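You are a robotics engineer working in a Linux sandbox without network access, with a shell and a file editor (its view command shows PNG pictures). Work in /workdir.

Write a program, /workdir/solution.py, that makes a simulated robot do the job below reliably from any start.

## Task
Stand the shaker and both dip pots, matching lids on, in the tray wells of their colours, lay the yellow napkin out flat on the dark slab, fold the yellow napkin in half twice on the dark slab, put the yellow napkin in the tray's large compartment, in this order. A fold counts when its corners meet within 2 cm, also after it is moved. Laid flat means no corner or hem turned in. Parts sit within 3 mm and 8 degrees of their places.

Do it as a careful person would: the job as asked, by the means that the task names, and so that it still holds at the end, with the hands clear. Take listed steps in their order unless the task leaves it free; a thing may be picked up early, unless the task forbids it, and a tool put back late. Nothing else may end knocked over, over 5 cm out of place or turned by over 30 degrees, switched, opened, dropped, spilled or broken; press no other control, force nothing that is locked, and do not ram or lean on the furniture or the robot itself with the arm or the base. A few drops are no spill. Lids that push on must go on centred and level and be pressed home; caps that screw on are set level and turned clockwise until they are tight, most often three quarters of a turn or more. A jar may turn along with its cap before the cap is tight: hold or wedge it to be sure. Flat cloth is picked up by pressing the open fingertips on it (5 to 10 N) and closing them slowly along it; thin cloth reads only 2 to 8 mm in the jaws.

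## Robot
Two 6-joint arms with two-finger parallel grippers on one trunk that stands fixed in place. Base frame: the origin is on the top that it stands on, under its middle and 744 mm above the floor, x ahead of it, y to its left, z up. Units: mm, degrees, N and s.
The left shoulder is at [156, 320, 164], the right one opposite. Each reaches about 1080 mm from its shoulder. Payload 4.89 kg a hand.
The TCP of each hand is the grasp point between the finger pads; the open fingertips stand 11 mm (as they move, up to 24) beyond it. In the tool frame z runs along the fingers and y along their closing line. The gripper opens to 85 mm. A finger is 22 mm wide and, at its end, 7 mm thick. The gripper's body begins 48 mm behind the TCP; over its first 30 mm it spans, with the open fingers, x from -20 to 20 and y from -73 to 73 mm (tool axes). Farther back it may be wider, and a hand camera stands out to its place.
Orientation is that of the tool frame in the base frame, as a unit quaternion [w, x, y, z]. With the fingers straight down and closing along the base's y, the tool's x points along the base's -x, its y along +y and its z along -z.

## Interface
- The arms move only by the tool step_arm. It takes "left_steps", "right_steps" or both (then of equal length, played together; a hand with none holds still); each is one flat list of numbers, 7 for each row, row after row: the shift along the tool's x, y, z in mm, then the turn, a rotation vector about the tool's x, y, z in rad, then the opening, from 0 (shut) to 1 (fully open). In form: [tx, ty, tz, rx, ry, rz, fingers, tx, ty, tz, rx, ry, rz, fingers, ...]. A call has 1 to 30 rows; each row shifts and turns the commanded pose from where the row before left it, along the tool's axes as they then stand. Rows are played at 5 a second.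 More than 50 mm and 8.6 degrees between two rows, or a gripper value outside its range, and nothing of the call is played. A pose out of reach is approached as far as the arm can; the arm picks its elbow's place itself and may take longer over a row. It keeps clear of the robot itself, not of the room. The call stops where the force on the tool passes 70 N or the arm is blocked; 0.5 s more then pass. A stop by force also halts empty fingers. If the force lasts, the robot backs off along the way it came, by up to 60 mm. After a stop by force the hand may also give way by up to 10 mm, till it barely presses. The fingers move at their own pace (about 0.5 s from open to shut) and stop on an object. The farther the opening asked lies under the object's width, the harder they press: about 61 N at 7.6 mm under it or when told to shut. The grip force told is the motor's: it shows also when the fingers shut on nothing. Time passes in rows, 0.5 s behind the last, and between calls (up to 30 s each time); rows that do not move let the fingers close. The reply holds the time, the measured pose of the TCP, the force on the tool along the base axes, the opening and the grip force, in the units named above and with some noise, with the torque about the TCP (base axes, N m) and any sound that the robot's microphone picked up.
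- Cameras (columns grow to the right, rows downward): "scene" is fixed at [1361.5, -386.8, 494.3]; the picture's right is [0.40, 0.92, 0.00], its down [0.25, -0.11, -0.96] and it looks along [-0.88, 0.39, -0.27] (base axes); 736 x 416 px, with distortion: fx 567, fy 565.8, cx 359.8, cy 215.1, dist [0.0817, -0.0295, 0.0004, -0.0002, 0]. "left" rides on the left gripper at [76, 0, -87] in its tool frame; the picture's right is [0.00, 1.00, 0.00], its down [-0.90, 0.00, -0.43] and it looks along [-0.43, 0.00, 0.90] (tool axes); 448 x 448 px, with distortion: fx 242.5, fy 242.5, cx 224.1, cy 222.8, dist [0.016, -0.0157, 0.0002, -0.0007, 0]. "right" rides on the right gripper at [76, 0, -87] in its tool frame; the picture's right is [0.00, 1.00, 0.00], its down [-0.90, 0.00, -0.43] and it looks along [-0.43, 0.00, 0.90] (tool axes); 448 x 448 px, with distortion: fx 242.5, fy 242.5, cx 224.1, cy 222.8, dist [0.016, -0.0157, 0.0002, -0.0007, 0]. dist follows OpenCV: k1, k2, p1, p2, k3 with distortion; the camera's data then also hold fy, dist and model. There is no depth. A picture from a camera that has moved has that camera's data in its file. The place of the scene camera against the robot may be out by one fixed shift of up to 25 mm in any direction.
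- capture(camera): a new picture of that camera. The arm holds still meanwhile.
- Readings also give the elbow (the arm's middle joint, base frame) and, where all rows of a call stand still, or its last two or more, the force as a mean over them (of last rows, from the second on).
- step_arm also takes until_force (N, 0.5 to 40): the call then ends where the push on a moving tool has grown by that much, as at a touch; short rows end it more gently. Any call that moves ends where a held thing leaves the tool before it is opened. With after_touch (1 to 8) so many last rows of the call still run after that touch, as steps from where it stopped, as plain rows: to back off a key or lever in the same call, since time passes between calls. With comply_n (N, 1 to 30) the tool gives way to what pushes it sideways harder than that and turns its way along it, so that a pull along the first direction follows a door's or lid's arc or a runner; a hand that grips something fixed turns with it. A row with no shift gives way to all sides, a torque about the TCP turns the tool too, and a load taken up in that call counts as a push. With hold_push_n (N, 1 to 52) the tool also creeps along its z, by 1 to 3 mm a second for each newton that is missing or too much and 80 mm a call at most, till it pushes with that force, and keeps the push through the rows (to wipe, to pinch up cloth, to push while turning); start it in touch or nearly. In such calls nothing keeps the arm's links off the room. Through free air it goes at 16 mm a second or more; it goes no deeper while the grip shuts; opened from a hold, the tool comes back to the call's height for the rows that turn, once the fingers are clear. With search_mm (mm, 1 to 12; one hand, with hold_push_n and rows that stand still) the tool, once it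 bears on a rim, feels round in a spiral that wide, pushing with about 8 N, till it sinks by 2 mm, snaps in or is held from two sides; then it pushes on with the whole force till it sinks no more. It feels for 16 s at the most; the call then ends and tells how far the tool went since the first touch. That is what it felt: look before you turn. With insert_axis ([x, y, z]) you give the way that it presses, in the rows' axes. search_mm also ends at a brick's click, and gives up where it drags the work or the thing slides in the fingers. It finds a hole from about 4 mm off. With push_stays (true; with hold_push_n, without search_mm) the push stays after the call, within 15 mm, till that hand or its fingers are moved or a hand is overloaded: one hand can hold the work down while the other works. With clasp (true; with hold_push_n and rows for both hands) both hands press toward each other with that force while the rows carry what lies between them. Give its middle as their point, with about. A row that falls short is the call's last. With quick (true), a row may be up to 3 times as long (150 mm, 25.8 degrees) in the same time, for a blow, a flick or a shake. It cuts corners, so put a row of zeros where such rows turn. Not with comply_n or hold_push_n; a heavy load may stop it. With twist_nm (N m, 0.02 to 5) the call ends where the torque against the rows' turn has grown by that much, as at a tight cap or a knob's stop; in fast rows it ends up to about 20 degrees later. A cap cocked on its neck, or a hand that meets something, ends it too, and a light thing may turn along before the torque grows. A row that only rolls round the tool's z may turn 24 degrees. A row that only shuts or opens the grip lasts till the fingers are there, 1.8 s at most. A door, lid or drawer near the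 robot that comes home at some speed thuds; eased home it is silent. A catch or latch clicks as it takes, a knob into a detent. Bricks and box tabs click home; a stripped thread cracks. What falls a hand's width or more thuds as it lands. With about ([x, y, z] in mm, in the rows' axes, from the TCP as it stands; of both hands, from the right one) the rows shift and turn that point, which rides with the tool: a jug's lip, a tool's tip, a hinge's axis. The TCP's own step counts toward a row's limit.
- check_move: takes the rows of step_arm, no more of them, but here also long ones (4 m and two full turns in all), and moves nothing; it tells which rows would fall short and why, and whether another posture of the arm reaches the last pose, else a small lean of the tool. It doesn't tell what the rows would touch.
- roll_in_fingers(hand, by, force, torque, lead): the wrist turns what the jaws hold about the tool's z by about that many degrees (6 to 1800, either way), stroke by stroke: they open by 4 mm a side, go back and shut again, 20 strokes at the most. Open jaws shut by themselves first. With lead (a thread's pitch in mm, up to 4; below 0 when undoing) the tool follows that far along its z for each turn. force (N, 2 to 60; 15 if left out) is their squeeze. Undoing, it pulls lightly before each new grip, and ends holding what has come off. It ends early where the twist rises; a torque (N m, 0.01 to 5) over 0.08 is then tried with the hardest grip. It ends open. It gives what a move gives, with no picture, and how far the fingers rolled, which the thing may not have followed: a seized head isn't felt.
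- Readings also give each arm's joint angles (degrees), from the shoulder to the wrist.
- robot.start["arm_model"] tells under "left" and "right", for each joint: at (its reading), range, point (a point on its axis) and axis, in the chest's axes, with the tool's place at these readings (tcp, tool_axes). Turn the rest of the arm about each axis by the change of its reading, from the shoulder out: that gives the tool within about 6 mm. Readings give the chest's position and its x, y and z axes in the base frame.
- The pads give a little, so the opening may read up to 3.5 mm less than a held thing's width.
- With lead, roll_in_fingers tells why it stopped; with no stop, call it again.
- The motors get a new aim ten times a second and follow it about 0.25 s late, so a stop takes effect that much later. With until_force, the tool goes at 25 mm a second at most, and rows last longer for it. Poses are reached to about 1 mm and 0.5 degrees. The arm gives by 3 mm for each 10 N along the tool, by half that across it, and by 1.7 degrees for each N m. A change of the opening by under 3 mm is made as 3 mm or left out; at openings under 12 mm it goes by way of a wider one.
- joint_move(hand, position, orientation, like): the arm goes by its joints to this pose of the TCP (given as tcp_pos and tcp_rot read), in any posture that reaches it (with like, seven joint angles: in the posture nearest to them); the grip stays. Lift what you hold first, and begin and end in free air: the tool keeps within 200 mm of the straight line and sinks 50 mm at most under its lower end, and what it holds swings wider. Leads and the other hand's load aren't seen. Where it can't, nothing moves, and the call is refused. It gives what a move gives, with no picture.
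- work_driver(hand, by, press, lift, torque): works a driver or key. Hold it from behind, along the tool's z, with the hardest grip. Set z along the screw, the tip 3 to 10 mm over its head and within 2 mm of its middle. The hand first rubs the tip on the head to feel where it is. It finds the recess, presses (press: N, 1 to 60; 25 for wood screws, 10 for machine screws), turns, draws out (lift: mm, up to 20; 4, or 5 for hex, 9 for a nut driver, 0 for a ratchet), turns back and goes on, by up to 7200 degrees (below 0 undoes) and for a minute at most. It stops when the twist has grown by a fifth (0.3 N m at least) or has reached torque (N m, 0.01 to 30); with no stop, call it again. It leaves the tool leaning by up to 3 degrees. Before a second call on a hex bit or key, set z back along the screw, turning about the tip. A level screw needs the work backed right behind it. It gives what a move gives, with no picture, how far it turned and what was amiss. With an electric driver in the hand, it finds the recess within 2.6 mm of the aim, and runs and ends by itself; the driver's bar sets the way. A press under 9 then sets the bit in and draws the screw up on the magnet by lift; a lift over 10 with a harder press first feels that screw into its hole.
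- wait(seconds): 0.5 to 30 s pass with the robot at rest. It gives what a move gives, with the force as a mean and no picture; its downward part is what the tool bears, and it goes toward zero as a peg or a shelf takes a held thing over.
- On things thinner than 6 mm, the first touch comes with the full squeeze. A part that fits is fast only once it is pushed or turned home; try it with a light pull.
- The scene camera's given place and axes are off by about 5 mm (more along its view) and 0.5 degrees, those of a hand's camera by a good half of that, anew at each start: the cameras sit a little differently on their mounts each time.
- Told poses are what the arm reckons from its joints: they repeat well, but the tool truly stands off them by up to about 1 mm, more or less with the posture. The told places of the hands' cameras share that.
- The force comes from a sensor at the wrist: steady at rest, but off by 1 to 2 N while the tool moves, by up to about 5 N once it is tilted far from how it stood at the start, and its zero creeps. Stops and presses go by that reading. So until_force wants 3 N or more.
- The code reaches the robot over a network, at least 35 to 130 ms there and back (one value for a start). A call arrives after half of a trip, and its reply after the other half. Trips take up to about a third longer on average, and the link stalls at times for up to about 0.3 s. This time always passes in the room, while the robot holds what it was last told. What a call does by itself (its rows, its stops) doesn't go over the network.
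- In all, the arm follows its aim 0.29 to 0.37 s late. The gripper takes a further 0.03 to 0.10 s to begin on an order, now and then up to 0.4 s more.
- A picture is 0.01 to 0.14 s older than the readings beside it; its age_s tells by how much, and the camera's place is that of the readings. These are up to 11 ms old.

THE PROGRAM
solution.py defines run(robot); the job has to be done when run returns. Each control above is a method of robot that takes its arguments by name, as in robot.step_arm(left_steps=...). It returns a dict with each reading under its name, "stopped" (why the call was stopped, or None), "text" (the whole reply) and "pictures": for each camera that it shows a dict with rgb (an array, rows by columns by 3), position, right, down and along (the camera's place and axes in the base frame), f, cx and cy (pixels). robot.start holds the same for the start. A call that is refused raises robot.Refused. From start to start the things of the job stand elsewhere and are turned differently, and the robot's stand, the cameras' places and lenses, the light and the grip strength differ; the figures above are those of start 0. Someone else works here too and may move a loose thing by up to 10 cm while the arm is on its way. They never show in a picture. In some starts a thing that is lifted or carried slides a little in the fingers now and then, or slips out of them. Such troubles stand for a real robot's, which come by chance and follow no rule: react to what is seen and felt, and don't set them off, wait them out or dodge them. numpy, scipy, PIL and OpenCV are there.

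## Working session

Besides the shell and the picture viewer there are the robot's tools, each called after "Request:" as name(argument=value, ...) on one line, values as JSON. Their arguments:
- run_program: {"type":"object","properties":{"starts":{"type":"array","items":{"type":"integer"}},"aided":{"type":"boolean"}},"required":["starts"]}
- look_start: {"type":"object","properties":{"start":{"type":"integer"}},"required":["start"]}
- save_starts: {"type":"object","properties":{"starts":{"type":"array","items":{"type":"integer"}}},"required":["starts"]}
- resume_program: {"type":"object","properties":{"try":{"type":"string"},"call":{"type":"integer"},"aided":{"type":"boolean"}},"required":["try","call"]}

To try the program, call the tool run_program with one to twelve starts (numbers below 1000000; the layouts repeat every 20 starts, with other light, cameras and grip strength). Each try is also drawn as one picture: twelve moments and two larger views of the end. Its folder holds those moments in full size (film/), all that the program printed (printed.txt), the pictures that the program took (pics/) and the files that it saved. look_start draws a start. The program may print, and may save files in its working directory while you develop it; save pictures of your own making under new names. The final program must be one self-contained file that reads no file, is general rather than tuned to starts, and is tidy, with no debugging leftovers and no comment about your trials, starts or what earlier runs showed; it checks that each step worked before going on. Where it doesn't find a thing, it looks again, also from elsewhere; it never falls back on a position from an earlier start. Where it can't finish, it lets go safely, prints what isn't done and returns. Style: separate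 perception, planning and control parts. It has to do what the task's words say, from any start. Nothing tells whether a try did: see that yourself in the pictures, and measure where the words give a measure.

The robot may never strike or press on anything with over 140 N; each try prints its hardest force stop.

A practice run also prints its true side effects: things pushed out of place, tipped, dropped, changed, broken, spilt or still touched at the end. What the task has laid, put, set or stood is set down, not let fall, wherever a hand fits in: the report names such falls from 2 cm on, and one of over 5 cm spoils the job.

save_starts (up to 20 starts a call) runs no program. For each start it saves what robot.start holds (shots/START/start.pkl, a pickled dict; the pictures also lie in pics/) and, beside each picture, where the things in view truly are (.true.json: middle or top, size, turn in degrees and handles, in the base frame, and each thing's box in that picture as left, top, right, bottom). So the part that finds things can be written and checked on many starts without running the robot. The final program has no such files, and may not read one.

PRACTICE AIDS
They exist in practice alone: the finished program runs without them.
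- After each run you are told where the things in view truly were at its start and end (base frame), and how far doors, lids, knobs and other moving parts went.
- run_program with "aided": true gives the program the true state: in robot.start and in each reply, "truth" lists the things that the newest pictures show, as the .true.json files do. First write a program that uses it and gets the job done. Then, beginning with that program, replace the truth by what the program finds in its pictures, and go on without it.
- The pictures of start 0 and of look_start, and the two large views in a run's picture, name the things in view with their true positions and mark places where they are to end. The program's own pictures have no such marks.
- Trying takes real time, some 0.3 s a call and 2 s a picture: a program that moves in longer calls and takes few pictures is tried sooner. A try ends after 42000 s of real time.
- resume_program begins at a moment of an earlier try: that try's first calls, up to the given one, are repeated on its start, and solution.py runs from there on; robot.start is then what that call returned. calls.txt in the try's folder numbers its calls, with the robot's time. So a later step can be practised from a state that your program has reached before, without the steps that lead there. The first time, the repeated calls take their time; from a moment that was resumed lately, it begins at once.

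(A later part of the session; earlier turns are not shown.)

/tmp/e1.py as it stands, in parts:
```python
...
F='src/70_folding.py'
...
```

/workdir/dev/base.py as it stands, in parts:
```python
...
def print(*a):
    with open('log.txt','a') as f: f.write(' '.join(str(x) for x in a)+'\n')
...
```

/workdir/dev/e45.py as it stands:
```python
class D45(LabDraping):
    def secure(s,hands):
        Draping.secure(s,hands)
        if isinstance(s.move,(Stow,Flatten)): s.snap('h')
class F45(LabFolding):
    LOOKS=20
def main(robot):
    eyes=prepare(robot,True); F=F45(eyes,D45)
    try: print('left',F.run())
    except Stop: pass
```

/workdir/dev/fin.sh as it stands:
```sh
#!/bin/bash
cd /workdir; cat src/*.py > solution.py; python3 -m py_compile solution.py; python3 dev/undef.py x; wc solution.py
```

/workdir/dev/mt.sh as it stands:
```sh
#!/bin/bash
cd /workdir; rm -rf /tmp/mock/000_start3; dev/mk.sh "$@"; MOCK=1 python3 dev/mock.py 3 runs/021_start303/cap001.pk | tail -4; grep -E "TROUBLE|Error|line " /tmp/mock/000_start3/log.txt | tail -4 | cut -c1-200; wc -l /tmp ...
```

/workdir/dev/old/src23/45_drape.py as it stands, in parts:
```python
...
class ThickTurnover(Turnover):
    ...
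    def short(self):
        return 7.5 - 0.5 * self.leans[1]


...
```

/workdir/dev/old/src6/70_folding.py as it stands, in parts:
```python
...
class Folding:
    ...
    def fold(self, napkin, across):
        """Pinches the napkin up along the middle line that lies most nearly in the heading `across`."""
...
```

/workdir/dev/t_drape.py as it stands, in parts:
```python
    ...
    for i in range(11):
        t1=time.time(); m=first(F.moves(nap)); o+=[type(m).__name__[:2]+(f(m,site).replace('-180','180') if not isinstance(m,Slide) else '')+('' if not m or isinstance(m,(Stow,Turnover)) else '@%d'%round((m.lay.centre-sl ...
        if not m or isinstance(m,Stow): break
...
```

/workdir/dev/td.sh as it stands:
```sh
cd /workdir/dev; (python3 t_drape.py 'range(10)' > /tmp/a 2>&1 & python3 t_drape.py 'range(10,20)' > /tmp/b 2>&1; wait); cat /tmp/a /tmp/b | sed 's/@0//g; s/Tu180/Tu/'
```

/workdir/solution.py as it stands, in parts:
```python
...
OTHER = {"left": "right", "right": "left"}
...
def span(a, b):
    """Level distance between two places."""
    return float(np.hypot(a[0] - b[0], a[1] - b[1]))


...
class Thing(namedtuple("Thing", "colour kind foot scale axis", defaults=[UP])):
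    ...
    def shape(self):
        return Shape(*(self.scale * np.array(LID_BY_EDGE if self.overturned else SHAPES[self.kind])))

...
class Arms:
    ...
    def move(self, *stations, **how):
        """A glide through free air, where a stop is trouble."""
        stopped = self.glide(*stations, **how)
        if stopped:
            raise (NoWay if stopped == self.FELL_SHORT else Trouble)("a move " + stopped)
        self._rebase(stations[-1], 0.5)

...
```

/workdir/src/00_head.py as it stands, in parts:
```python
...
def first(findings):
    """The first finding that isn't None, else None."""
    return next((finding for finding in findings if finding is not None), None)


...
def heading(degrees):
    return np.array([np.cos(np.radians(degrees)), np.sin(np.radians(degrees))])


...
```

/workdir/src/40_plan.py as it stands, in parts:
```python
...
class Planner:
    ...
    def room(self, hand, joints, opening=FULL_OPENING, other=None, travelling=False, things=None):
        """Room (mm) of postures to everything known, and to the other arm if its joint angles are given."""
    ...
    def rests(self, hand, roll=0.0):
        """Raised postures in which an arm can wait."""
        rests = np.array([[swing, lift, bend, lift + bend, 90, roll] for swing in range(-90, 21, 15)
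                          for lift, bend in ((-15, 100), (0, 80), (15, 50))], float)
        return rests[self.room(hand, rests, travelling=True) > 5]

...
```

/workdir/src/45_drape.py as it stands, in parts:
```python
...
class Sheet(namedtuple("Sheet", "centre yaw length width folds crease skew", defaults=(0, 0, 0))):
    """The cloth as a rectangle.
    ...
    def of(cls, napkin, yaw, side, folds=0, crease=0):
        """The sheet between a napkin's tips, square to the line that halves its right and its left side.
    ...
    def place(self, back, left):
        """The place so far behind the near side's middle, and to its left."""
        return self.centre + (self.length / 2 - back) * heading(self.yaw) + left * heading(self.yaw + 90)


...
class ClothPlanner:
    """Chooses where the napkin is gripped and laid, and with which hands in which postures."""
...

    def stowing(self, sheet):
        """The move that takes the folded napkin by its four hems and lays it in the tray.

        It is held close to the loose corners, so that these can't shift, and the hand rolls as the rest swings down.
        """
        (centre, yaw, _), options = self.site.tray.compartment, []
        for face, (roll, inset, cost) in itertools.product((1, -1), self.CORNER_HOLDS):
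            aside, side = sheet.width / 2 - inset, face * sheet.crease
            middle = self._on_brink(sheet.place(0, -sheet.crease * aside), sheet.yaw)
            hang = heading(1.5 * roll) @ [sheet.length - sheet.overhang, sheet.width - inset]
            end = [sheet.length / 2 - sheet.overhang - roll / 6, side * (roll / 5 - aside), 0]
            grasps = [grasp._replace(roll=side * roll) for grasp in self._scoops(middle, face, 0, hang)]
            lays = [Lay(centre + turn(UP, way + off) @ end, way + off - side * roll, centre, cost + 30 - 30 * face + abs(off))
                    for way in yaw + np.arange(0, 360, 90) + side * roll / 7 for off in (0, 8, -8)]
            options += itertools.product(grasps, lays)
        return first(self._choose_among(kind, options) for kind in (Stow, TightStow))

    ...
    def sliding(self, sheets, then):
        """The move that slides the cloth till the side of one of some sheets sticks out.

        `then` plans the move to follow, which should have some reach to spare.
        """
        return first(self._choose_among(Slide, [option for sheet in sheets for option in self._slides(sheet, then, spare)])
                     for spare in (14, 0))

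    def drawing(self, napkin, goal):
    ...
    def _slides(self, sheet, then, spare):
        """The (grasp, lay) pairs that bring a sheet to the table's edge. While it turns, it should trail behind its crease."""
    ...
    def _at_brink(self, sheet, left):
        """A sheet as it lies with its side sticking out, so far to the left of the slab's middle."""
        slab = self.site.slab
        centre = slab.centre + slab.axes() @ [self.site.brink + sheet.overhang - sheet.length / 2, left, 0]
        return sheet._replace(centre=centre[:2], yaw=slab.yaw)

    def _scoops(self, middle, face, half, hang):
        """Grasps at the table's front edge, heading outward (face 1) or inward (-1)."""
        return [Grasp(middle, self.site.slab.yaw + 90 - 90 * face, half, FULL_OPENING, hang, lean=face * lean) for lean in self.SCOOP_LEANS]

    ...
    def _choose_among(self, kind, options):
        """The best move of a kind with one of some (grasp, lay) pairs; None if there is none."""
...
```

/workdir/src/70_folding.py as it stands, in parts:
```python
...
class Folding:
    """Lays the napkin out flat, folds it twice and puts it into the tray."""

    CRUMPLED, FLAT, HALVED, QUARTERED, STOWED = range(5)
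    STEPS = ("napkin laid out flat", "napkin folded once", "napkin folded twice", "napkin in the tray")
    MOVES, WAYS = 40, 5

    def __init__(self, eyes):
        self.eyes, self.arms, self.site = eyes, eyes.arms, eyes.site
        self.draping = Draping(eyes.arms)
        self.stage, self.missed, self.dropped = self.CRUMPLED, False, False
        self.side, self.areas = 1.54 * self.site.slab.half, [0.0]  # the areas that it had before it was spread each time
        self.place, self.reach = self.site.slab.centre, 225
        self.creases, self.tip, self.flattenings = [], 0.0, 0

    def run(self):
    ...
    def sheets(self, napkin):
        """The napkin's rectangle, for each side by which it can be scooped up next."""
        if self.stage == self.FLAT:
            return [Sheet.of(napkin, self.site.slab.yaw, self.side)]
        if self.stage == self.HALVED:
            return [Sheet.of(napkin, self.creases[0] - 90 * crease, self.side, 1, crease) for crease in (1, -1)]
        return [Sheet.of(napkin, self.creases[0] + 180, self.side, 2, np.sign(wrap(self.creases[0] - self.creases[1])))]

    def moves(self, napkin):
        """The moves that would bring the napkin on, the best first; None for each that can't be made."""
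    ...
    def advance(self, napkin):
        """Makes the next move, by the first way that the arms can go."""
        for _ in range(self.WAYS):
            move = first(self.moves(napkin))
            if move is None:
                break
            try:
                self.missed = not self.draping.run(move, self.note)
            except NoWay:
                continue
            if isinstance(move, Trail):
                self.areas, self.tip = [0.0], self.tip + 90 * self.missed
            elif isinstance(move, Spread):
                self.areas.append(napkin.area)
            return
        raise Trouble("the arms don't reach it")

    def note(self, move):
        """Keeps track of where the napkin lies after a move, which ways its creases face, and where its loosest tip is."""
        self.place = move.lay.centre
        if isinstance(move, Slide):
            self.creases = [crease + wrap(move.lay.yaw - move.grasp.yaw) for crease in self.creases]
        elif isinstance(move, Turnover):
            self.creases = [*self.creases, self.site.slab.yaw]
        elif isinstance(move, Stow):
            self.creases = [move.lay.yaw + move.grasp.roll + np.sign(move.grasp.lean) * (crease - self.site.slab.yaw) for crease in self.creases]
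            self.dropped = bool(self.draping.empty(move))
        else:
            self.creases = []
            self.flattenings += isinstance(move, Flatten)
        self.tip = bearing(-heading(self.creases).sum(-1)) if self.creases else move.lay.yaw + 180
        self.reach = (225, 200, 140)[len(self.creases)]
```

```bash
cd /workdir && sed -n '/^class Site/,/^class \|^# ====/p' solution.py | head -90; cat dev/t_plan.py | cut -c1-260; ls dev | grep -E "^t_" | tr '\n' ' '; grep -n "GRIP_YAWS =\|GRIP_TILTS.*=\|CARRY_HEIGHT.*=" src/40_plan.py | head -4
```

```text
class Site:
    """What is known of the table and the things on it."""

    CELL = 2.5

    def __init__(self):
        self.level = 0.0
        self.slab = None
        self.brink = None
        self.wall = None
        self.bare = None  # for each cell of the grid, how far the bare table reaches round it
        self.tray = None
        self.things = {}
        self.seated = []
        self.astray = set()  # things that may have fallen: they haven't been seen to stand since they were last sought or gripped

    def grid(self):
        """The part of the table's level that the arms can work on."""
        return level_grid((250, 0), (430, 760), self.CELL, self.level)

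    def ground(self, place):
        """The place on the table, or on the tray's floor, under a place."""
        compartment = self.tray.compartment
        return at_height(place, compartment.centre[2] if compartment.beyond(place) < 0 else self.level)

    def over_table(self, places):
        """How far places lie over the table, or beyond its front edge."""
        beyond = (places - self.slab.centre) @ self.slab.axes()[:, 0] - self.brink if self.brink else -np.inf
        over = places[..., 2] - self.level
        return np.where(np.minimum(over, beyond) > 0, np.hypot(over, beyond), np.maximum(over, beyond))

    def over_background(self, places):
        """How far places lie from the space behind the table and to its right, where furniture may stand."""
        if self.slab is None:
            return np.maximum(places[..., 2] - 280, places[..., 0] + 130)
        ahead, left, up = np.moveaxis((places - self.slab.centre) @ self.slab.axes(), -1, 0)
        return np.maximum(up - 280, np.minimum(ahead + 2.15 * self.slab.half, left + 3.2 * self.slab.half))

    def hazard(self, places):
        """How bad it is if a thing falls onto places: not at all on the bare table, most near its edge."""
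        cells = np.moveaxis(places[..., :2] - self.grid()[0, 0, :2], -1, 0) / self.CELL
        to_brink = self.brink - (places - self.slab.centre) @ self.slab.axes()[:, 0]
        return 4 * ramp(ndimage.map_coordinates(self.bare, cells, order=1), 50, 20) + 6 * ramp(to_brink, 90, 40) + 20 * (to_brink < 20)

    def on_tray(self, places):
        compartment = self.tray.compartment
        wells = compartment._replace(centre=(compartment.centre + self.tray.wells["grey"].foot) / 2)
        return np.minimum(compartment.beyond(places), wells.beyond(places) - 10) < 14

    def tray_rims(self):
        """The tray's walls as capsules."""
        centre, half = at_height(self.tray.compartment.centre, self.level + 12), self.tray.compartment.half + 7
        to_wells = at_height(self.tray.wells["grey"].foot - centre, 0)
        across = half * np.cross(UP, unit(to_wells))
        bars = [centre - half * unit(to_wells), centre + half * unit(to_wells), centre + 1.27 * to_wells]
        return capsules([*((bar - across, bar + across, 8) for bar in bars),
                         *((bars[0] + side, bars[2] + side, 8) for side in (across, -across))])

    def obstacles(self, *apart_from):
        """The things as capsules, leaving out some of them and what these stand on."""
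        things = [thing for thing in self.things.values()
                  if all(thing.key != other.key and span(thing.foot, other.foot) > 15 for other in apart_from)]
        return capsules([(thing.foot, thing.foot + (thing.shape.height - 0.7 * thing.shape.girth) * UP, thing.shape.girth)
                         for thing in things]) if things else None

    def free_room(self, places, wells=True):
        """How far places on the table lie from the robot's feet, the things and perhaps the wells."""
        things = [*self.things.values(), *(self.tray.wells.values() if wells else ())]
        discs = [(np.zeros(2), 50), *((SHOULDER * mirror, 75) for mirror in MIRROR.values()),
                 *((thing.foot, thing.shape.girth) for thing in things)]
        return np.min([np.linalg.norm(places[..., :2] - centre[:2], axis=-1) - radius for centre, radius in discs], axis=0)


def bare_reach(views, grid):
    """For each cell of a grid, how far it is to the nearest thing on the table. Each view hides other parts of the table."""
    bare = np.nan_to_num(np.fmax.reduce([tint(view.colours(grid), "grey") for view in views])) > 0.5
    return (grid[1, 0, 0] - grid[0, 0, 0]) * ndimage.distance_transform_edt(ndimage.binary_closing(bare))


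def bare_spots(view, site):
    """Places on the slab with nothing near them, the freest first."""
    grid = level_grid(site.slab.centre, 1.45 * site.slab.half, 4.0, site.level)
    room = np.min([bare_reach([view], grid), 25 - site.slab.beyond(grid), site.free_room(grid)], axis=0)
    return [place for place, free in peaks(room, grid, 70, 5) if free > 45]


# ======================================================================================
import sys,time; sys.path.insert(0,'dev'); from data import *; from lay import layout
G=src(); globals().update(G)
N={'pepper shaker':('grey','shaker'),'salsa pot':('red','pot'),'guacamole pot':('green','pot'),'salsa pot lid':('red','lid'),'guacamole pot lid':('green','lid')}
def true_site(s):
    T,st=layout(s); sl=T.get('dark slab',{'top':[282,66,-5],'yaw':-95}); S=np.array(sl['top'],float); site=Site(); site.level=S[2]; site.slab=Square(S,sl['yaw']+90,210); n=site.slab.axes()[:,1]; site.wall=(n,n@S+636)
    tr=T['bamboo tasting tray']; sc=tr['size'][1]/322; A=turn(UP,tr['yaw']); site.tray=tray_from_wells(*[at_height(tr['centre'],S[2])+A@[k*74.5,114.4,0]*sc for k in(-1,1)],-90)
    for n,k in N.items(): site.things[k]=Thing(*k,at_height(T[n]['centre'],S[2]),sc)
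    g=site.grid(); m=np.uint8(~site.on_tray(g)&(site.free_room(g)>0)); cv2.fillConvexPoly(m,cv2.convexHull(np.int32((np.array(T['yellow napkin']['own_corners'])-g[0,0])[:,1::-1]/2.5)),0); site.bare=2.5*ndimage.distance_transform_edt(m); site.brink=233.
    return site,st,T
if __name__=='__main__':
  ims=[]
  for s in eval(sys.argv[1]):
    site,st,T=true_site(s); pl=Planner(site); J={h:np.delete(st[h+'_joint angles'],2) for h in HANDS}; o=[]; t0=time.time(); im=np.repeat(np.uint8(255-90*(site.bare==0)-60*((site.grid()-site.slab.centre)@site.slab.axes()[:,0]>233))[...,None],3,2)
    def f(p):
        if not p: return 'NONE'
        cv2.polylines(im,[np.int32((stack(p.way).pos-site.grid()[0,0])[:,1::-1]/2.5)],False,{'grey':(0,0,0),'red':(255,0,0),'green':(0,160,0)}[k[0]],2)
        return '%s%d:%d'%(p.hand[0],round(np.degrees(np.arccos(min(1,-p.way[0].rot[2,2])))),len(p.way))
    for k in N.values():
        th=site.things[k]; goal=(site.things[k[0],'pot'] if k[1]=='lid' else site.tray.wells[k[0]]).seat(); p=pl.transfer(th,goal,J)
        sp=site.slab.centre+site.slab.axes()@[120,-120,0]
        o.append(f(p) if p else f(pl.transfer(th,sp,J))+'>'+f(pl.transfer(th._replace(foot=sp),goal,J))); site.things[k]=th._replace(foot=goal)
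    print(s,*o,'%.1fs'%(time.time()-t0),flush=True); ims.append(label(im,s))
  mont(ims,4,'/tmp/m%d.png'%s,sc=.5)
t_cal.py t_cal2.py t_col.py t_dir.py t_drape.py t_edge.py t_f2.py t_f3.py t_fall2.py t_flat.py t_flat2.py t_flat3.py t_flip.py t_hems.py t_knob.py t_knob2.py t_knob3.py t_map.py t_meas.py t_meas2.py t_mid.py t_nap.py t_plan.py t_retry.py t_shk.py t_shk2.py t_shk3.py t_shk4.py t_shk5.py t_site.py t_sm.py t_stow.py t_stow2.py t_stow3.py t_stray.py t_stray2.py t_stray3.py t_things.py t_tray.py t_tu2.py t_turn.py t_two.py t_why.py t_x.py 4:CARRY_HEIGHT = 46.0  # just clear of the pots, so that a thing that slips out doesn't fall far
5:GRIP_TILTS = (0, 15, 30, 45, 55)
8:GRIP_YAWS = range(0, 360, 10)
```

```bash
cd /workdir && (python3 dev/t_plan.py 'range(10)' > /tmp/a 2>&1 & python3 dev/t_plan.py 'range(10,20)' > /tmp/b 2>&1; wait); cat /tmp/a /tmp/b | cut -c1-120; python3 -c "
import cv2,numpy as np
a,b=cv2.imread('/tmp/m9.png'),cv2.imread('/tmp/m19.png'); cv2.imwrite('/tmp/m.png',np.vstack([a,b]))"
```

```text
0 r30:11>l0:18 l30:26 r45:23 l15:22 l0:21 13.4s
1 r15:17 r0:21 r15:27 r0:16 r15:14 14.8s
2 r15:20 r0:17 r30:24 l0:18 r45:18 13.0s
3 l45:23 l45:15 l15:20 l45:16 l15:27 12.2s
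4 r0:17 r15:19 r15:19 l45:18 r15:25 12.4s
5 r0:17 r0:21 r0:23 r45:20 r15:18 10.2s
6 r15:22 l30:16 r15:20 r45:18 r30:18 13.6s
7 r0:18 l0:15 r0:16 r0:14 r45:14 12.1s
8 l30:17 r45:16 l15:24 l45:16 l15:23 11.4s
9 r15:22 l0:21 r0:27 r30:25 r45:18 11.0s
10 l0:16 l0:19 r15:21 r30:19 l45:19 11.7s
11 l0:18 r0:15 r15:23 r45:18 r30:26 12.7s
12 l0:20 l0:19 r0:16 l0:20 r0:15 13.5s
13 l0:17 l0:19 r30:18 l0:22 l0:22 13.6s
14 r45:24 r15:12>l30:21 r30:25 l30:21 r30:22 11.8s
15 r15:17 r0:22 l15:19 r0:22 l0:19 13.6s
16 r45:16 r30:22 r0:21 l15:20 r0:17 10.9s
17 r0:17 l0:17 r0:23 l0:19 r0:15 13.0s
18 r0:20 r30:20 r15:20 r45:17 r30:20 10.4s
19 r15:21 r30:19 l15:27 r30:20 r30:27 9.0s
```

View /tmp/m.png

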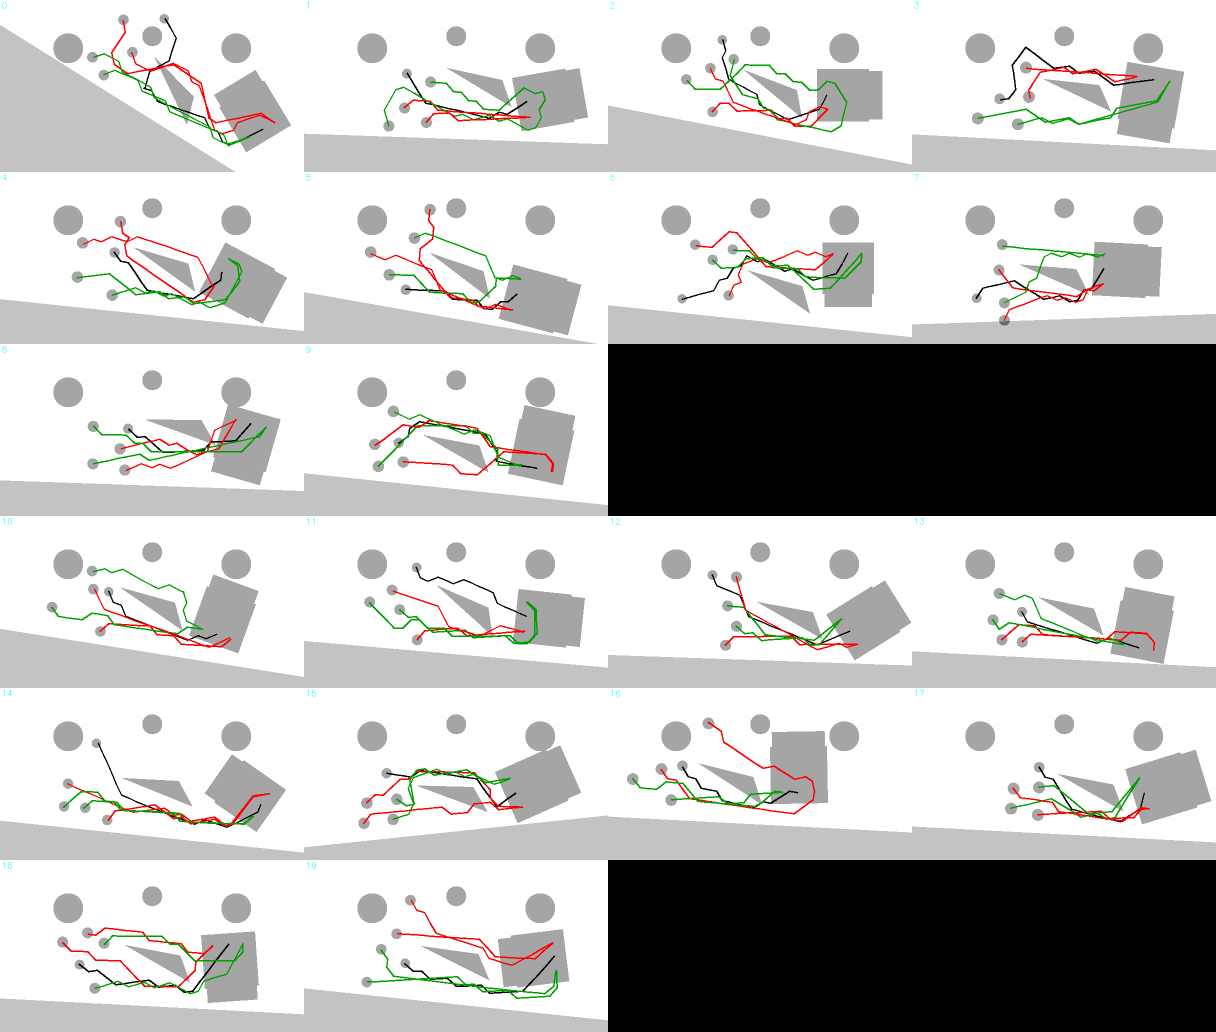

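```bash
cd /workdir && cp dev/old/src23/*.py src/ && python3 - <<'E'
import sys; sys.path.insert(0,'dev'); from ed import *
f='src/45_drape.py'
sub(f,"return 7.5 - 0.5 * self.leans[1]","return 6.5 - 0.48 * self.leans[1]")
sub(f,'''    def stowing(self, sheet):
''','''    def best_swing(self, sheet):
        """To which side, left (1) or right (-1), a flat sheet's first crease is best swung for the second fold."""
        sheet = self._at_brink(sheet, (sheet.centre - self.site.slab.centre[:2]) @ heading(self.site.slab.yaw + 90))

        def worth(side):
            halved = Sheet(sheet.place(0.75 * sheet.length, 0), sheet.yaw - 90 * side, sheet.width, 0.51 * sheet.length, 1, side)
            slide = self.sliding([halved], self.folding)
            return slide.worth if slide else -np.inf

        return max((1, -1), key=worth)

    def stowing(self, sheet):
''')
sub(f,'''till the side of one of some sheets sticks out.
''','''till the side of one of some sheets sticks out, by preference that of the first.
''')
sub(f,'''        return first(self._choose_among(Slide, [option for sheet in sheets for option in self._slides(sheet, then, spare)])
                     for spare in (14, 0))
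''','''        return first(self._choose_among(Slide, [(grasp, lay._replace(cost=lay.cost + 14 * rank)) for rank, sheet in enumerate(sheets)
                                                for grasp, lay in self._slides(sheet, then, spare)])
                     for spare in (14, 0))
''')
f='src/70_folding.py'
sub(f,'''    MOVES, WAYS = 40, 5
''','''    MOVES, WAYS = 40, 5
    CREEP = 3.5  # the first page creeps out at the end that is turned next, so it is laid this far toward the other end
''')
sub(f,"self.creases, self.tip, self.flattenings = [], 0.0, 0","self.creases, self.swing, self.tip, self.flattenings = [], 1, 0.0, 0")
sub(f,'''            return [Sheet.of(napkin, self.site.slab.yaw, self.side)]
''','''            sheet = Sheet.of(napkin, self.site.slab.yaw, self.side)
            return [sheet._replace(skew=sheet.skew + self.swing * self.CREEP)]
''')
sub(f,"for crease in (1, -1)]","for crease in (self.swing, -self.swing)]")
sub(f,'''by the first way that the arms can go."""
''','''by the first way that the arms can go."""
        if self.stage == self.FLAT:
            self.swing = ClothPlanner(self.eyes.planner).best_swing(*self.sheets(napkin))
''')
s=open('dev/t_drape.py').read()
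s=s.replace("        t1=time.time(); m=first(F.moves(nap));","        if F.stage==1: t1=time.time(); F.swing=ClothPlanner(e.planner).best_swing(*F.sheets(nap)); o+=['[%+d %ds]'%(F.swing,time.time()-t1)]\n        t1=time.time(); m=first(F.moves(nap));")
open('dev/t_drape.py','w').write(s)
E
awk 'length>140' src/*.py | wc -l; bash dev/td.sh | sed 's/Sp[^ ]* //; s/Th180/Th/'
```

```text
3
0 Sl(29s) Fl90l2^1@40 [+1 12s] Sl@40 [+1 11s] Tur1l1^4 Sl@106(11s) Thr1l1^4 Sl@121 St-53l1R30 77s
1 Sl@-28 Fl5l2 [-1 9s] Sl [-1 9s] Tul2^1 Sl@-91(9s) Thr1l1^2 Sl@-106 St-52l2R30^1 46s
2 Sl Fl85l2r1@-28 [-1 10s] Sl@-28 [-1 10s] Tul2^1 Sl@-94(10s) Thr1l1^1 Sl@-109 St-45l2R30^1 52s
3 Sl(8s) Fl0l2@-28 [-1 8s] Sl@-28 [-1 8s] Tul1 Sl@-120(8s) Thl2 Sl@-109 St-71l1R30 42s
4 Sl(9s) Fl85l2r1@-28 [-1 9s] Sl@-28 [-1 9s] Tul1^1 Sl@-119(9s) Thl2 Sl@-109 St4r1R30 45s
5 Sl(9s) Fl-85^2@28 [+1 7s] Sl@28 [+1 7s] Tu^2 Sl@119 Thr1l1^3 Sl@109(8s) St149l1R30 51s
6 Sl Fl-85^1 [-1 8s] Sl [-1 8s] Tul1^2 Sl@-92(9s) Thr1l1^1 Sl@-106 St-58l1R30 40s
7 Sl Fl90^1 [+1 9s] Sl [+1 9s] Tur2 Sl@92(9s) Thr1l1^1 Sl@106(8s) St-129l0R30^1 49s
8 Sl Sl(8s) Fl5l2@-28 [-1 9s] Sl@-28 [-1 9s] Tur1l2 Sl@-119(9s) Thr1l1 Sl@-109 St102l1R30 45s
9 Sl Fl90l2r1 [-1 8s] Sl [-1 8s] Tul1 Sl@-91(8s) Thl2 Sl@-106 St110l1R30^2 42s
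10 Sl Fl85l2r1 [-1 9s] Sl [-1 9s] Tul1 Sl@-91(9s) Thl2^1 Sl@-106 St96l0R20 42s
11 Sl Fl0l2@-28 [-1 9s] Sl@-28 [-1 9s] Tul1^1 Sl@-119(9s) Thr1l1^3 Sl@-109 St16l1R20^1 44s
12 Sl Fl-85l1^1@-28 [-1 9s] Sl@-28 [-1 9s] Tul2^1 Sl@-119(9s) Thr1l1^2 Sl@-109 St60l0R30 45s
13 Sl Fl0l2@-28 [-1 7s] Sl@-28 [-1 7s] Tur1l1 Sl@-120 Thr1l2 Sl@-109 St-72l2R30^1 36s
14 Sl Fl-90^1@28 [-1 8s] Sl@28 [-1 8s] Tu^2 Sl@-63(8s) Thr1l1^1 Sl@-78 St87l1R30^2 42s
15 Sl Fl-85l1r2 [+1 8s] Sl [+1 8s] Tur1 Sl@92 Thr2 Sl@106(17s) St26l2R0 54s
16 Sl Fl-5l1r1@-28 [+1 11s] Sl@-28 [+1 11s] Tur2^3 Sl@63(11s) Thr1l1^4 Sl@53(17s) St-103r1R20^1 69s
17 Sl Fl-85 [-1 9s] Sl@-25 [-1 9s] Tul2 Sl@-117(9s) Thr1l1^1 Sl@-106 St54l0R30 45s
18 Sl Fl85l1^1 [-1 8s] Sl [-1 8s] Tul1 Sl@-92(8s) Thl2^1 Sl@-106 St-57l1R30 40s
19 Sl Fl90l1@-28 [+1 7s] Sl@-3 [-1 8s] Tur1l1^1 Sl@-94 Thr1l2 Sl@-109 St39r1R30 37s
```

```bash
cd /workdir && awk 'length>140 {print FILENAME": "$0}' src/*.py; python3 - <<'E'
import sys; sys.path.insert(0,'dev'); from ed import *
sub('src/70_folding.py','''            self.creases = [move.lay.yaw + move.grasp.roll + np.sign(move.grasp.lean) * (crease - self.site.slab.yaw) for crease in self.creases]
''','''            self.creases = [move.lay.yaw + move.grasp.roll + np.sign(move.grasp.lean) * (crease - self.site.slab.yaw)
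                            for crease in self.creases]
''')
s=open('src/00_head.py').read().rstrip('\n')+'\n'; open('src/00_head.py','w').write(s)
E
bash dev/mt.sh dev/w.py dev/e45.py; bash dev/fin.sh; cp -r src dev/old/src25; python3 - <<'E'
import re
s=open('/workdir/solution.py').read(); print([s[:m.start()].count('\n') for m in re.finditer(r'\n{4,}',s)])
E
```

```text
src/40_plan.py:         rooms[usable] = np.minimum(rooms[usable], self.room(hand, postures[usable], thing.shape.width, self.rests(OTHER[hand])[0], things=others))
src/45_drape.py:             options += [(grasp, Lay(end, 2 * sheet.yaw - grasp.yaw, centre, cost)) for grasp in self._scoops(middle, -1, half, span(middle, hinge))]
src/70_folding.py:             self.creases = [move.lay.yaw + move.grasp.roll + np.sign(move.grasp.lean) * (crease - self.site.slab.yaw) for crease in self.creases]
mock done 3 360
10 /tmp/mock/000_start3/rec.jsonl
  2510  16077 132329 solution.py
[]
```

```bash
cd /workdir && python3 - <<'E'
import sys; sys.path.insert(0,'dev'); from ed import *
sub('src/40_plan.py','''        rooms[usable] = np.minimum(rooms[usable], self.room(hand, postures[usable], thing.shape.width, self.rests(OTHER[hand])[0], things=others))
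''','''        resting = self.rests(OTHER[hand])[0]
        rooms[usable] = np.minimum(rooms[usable], self.room(hand, postures[usable], thing.shape.width, resting, things=others))
''')
sub('src/45_drape.py','''centre, cost)) for grasp in self._scoops(middle, -1, half, span(middle, hinge))]
''','''centre, cost))
                        for grasp in self._scoops(middle, -1, half, span(middle, hinge))]
''')
E
bash dev/fin.sh; cp src/*.py dev/old/src25/; python3 dev/t_plan.py '[11]'; tail -3 solution.py
```

```text
  2512  16080 132379 solution.py
11 l0:18 r0:15 r15:23 r45:18 r30:26 12.8s
    unfolded = Folding(eyes).run() if get_bearings(eyes) and setting.run() else Folding.STEPS
    undone = [*("%s %s in its place" % key for key in setting.undone()), *unfolded]
    print("Not done: %s." % "; ".join(undone) if undone else "Done.")
```

```bash
cd /workdir && ls && wc -l solution.py && cat dev/old/src25/*.py | diff - solution.py | head -5; ls runs 2>/dev/null | tail -5; python3 -c "import ast;ast.parse(open('solution.py').read());print('ok')"; grep -n "truth" solution.py | head
```

```text
__pycache__
dev
pics
runs
shots
solution.py
src
start0
2512 solution.py
053_start7444
053_start7470
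053_start7498
053_start7511
053_start7523
ok
```

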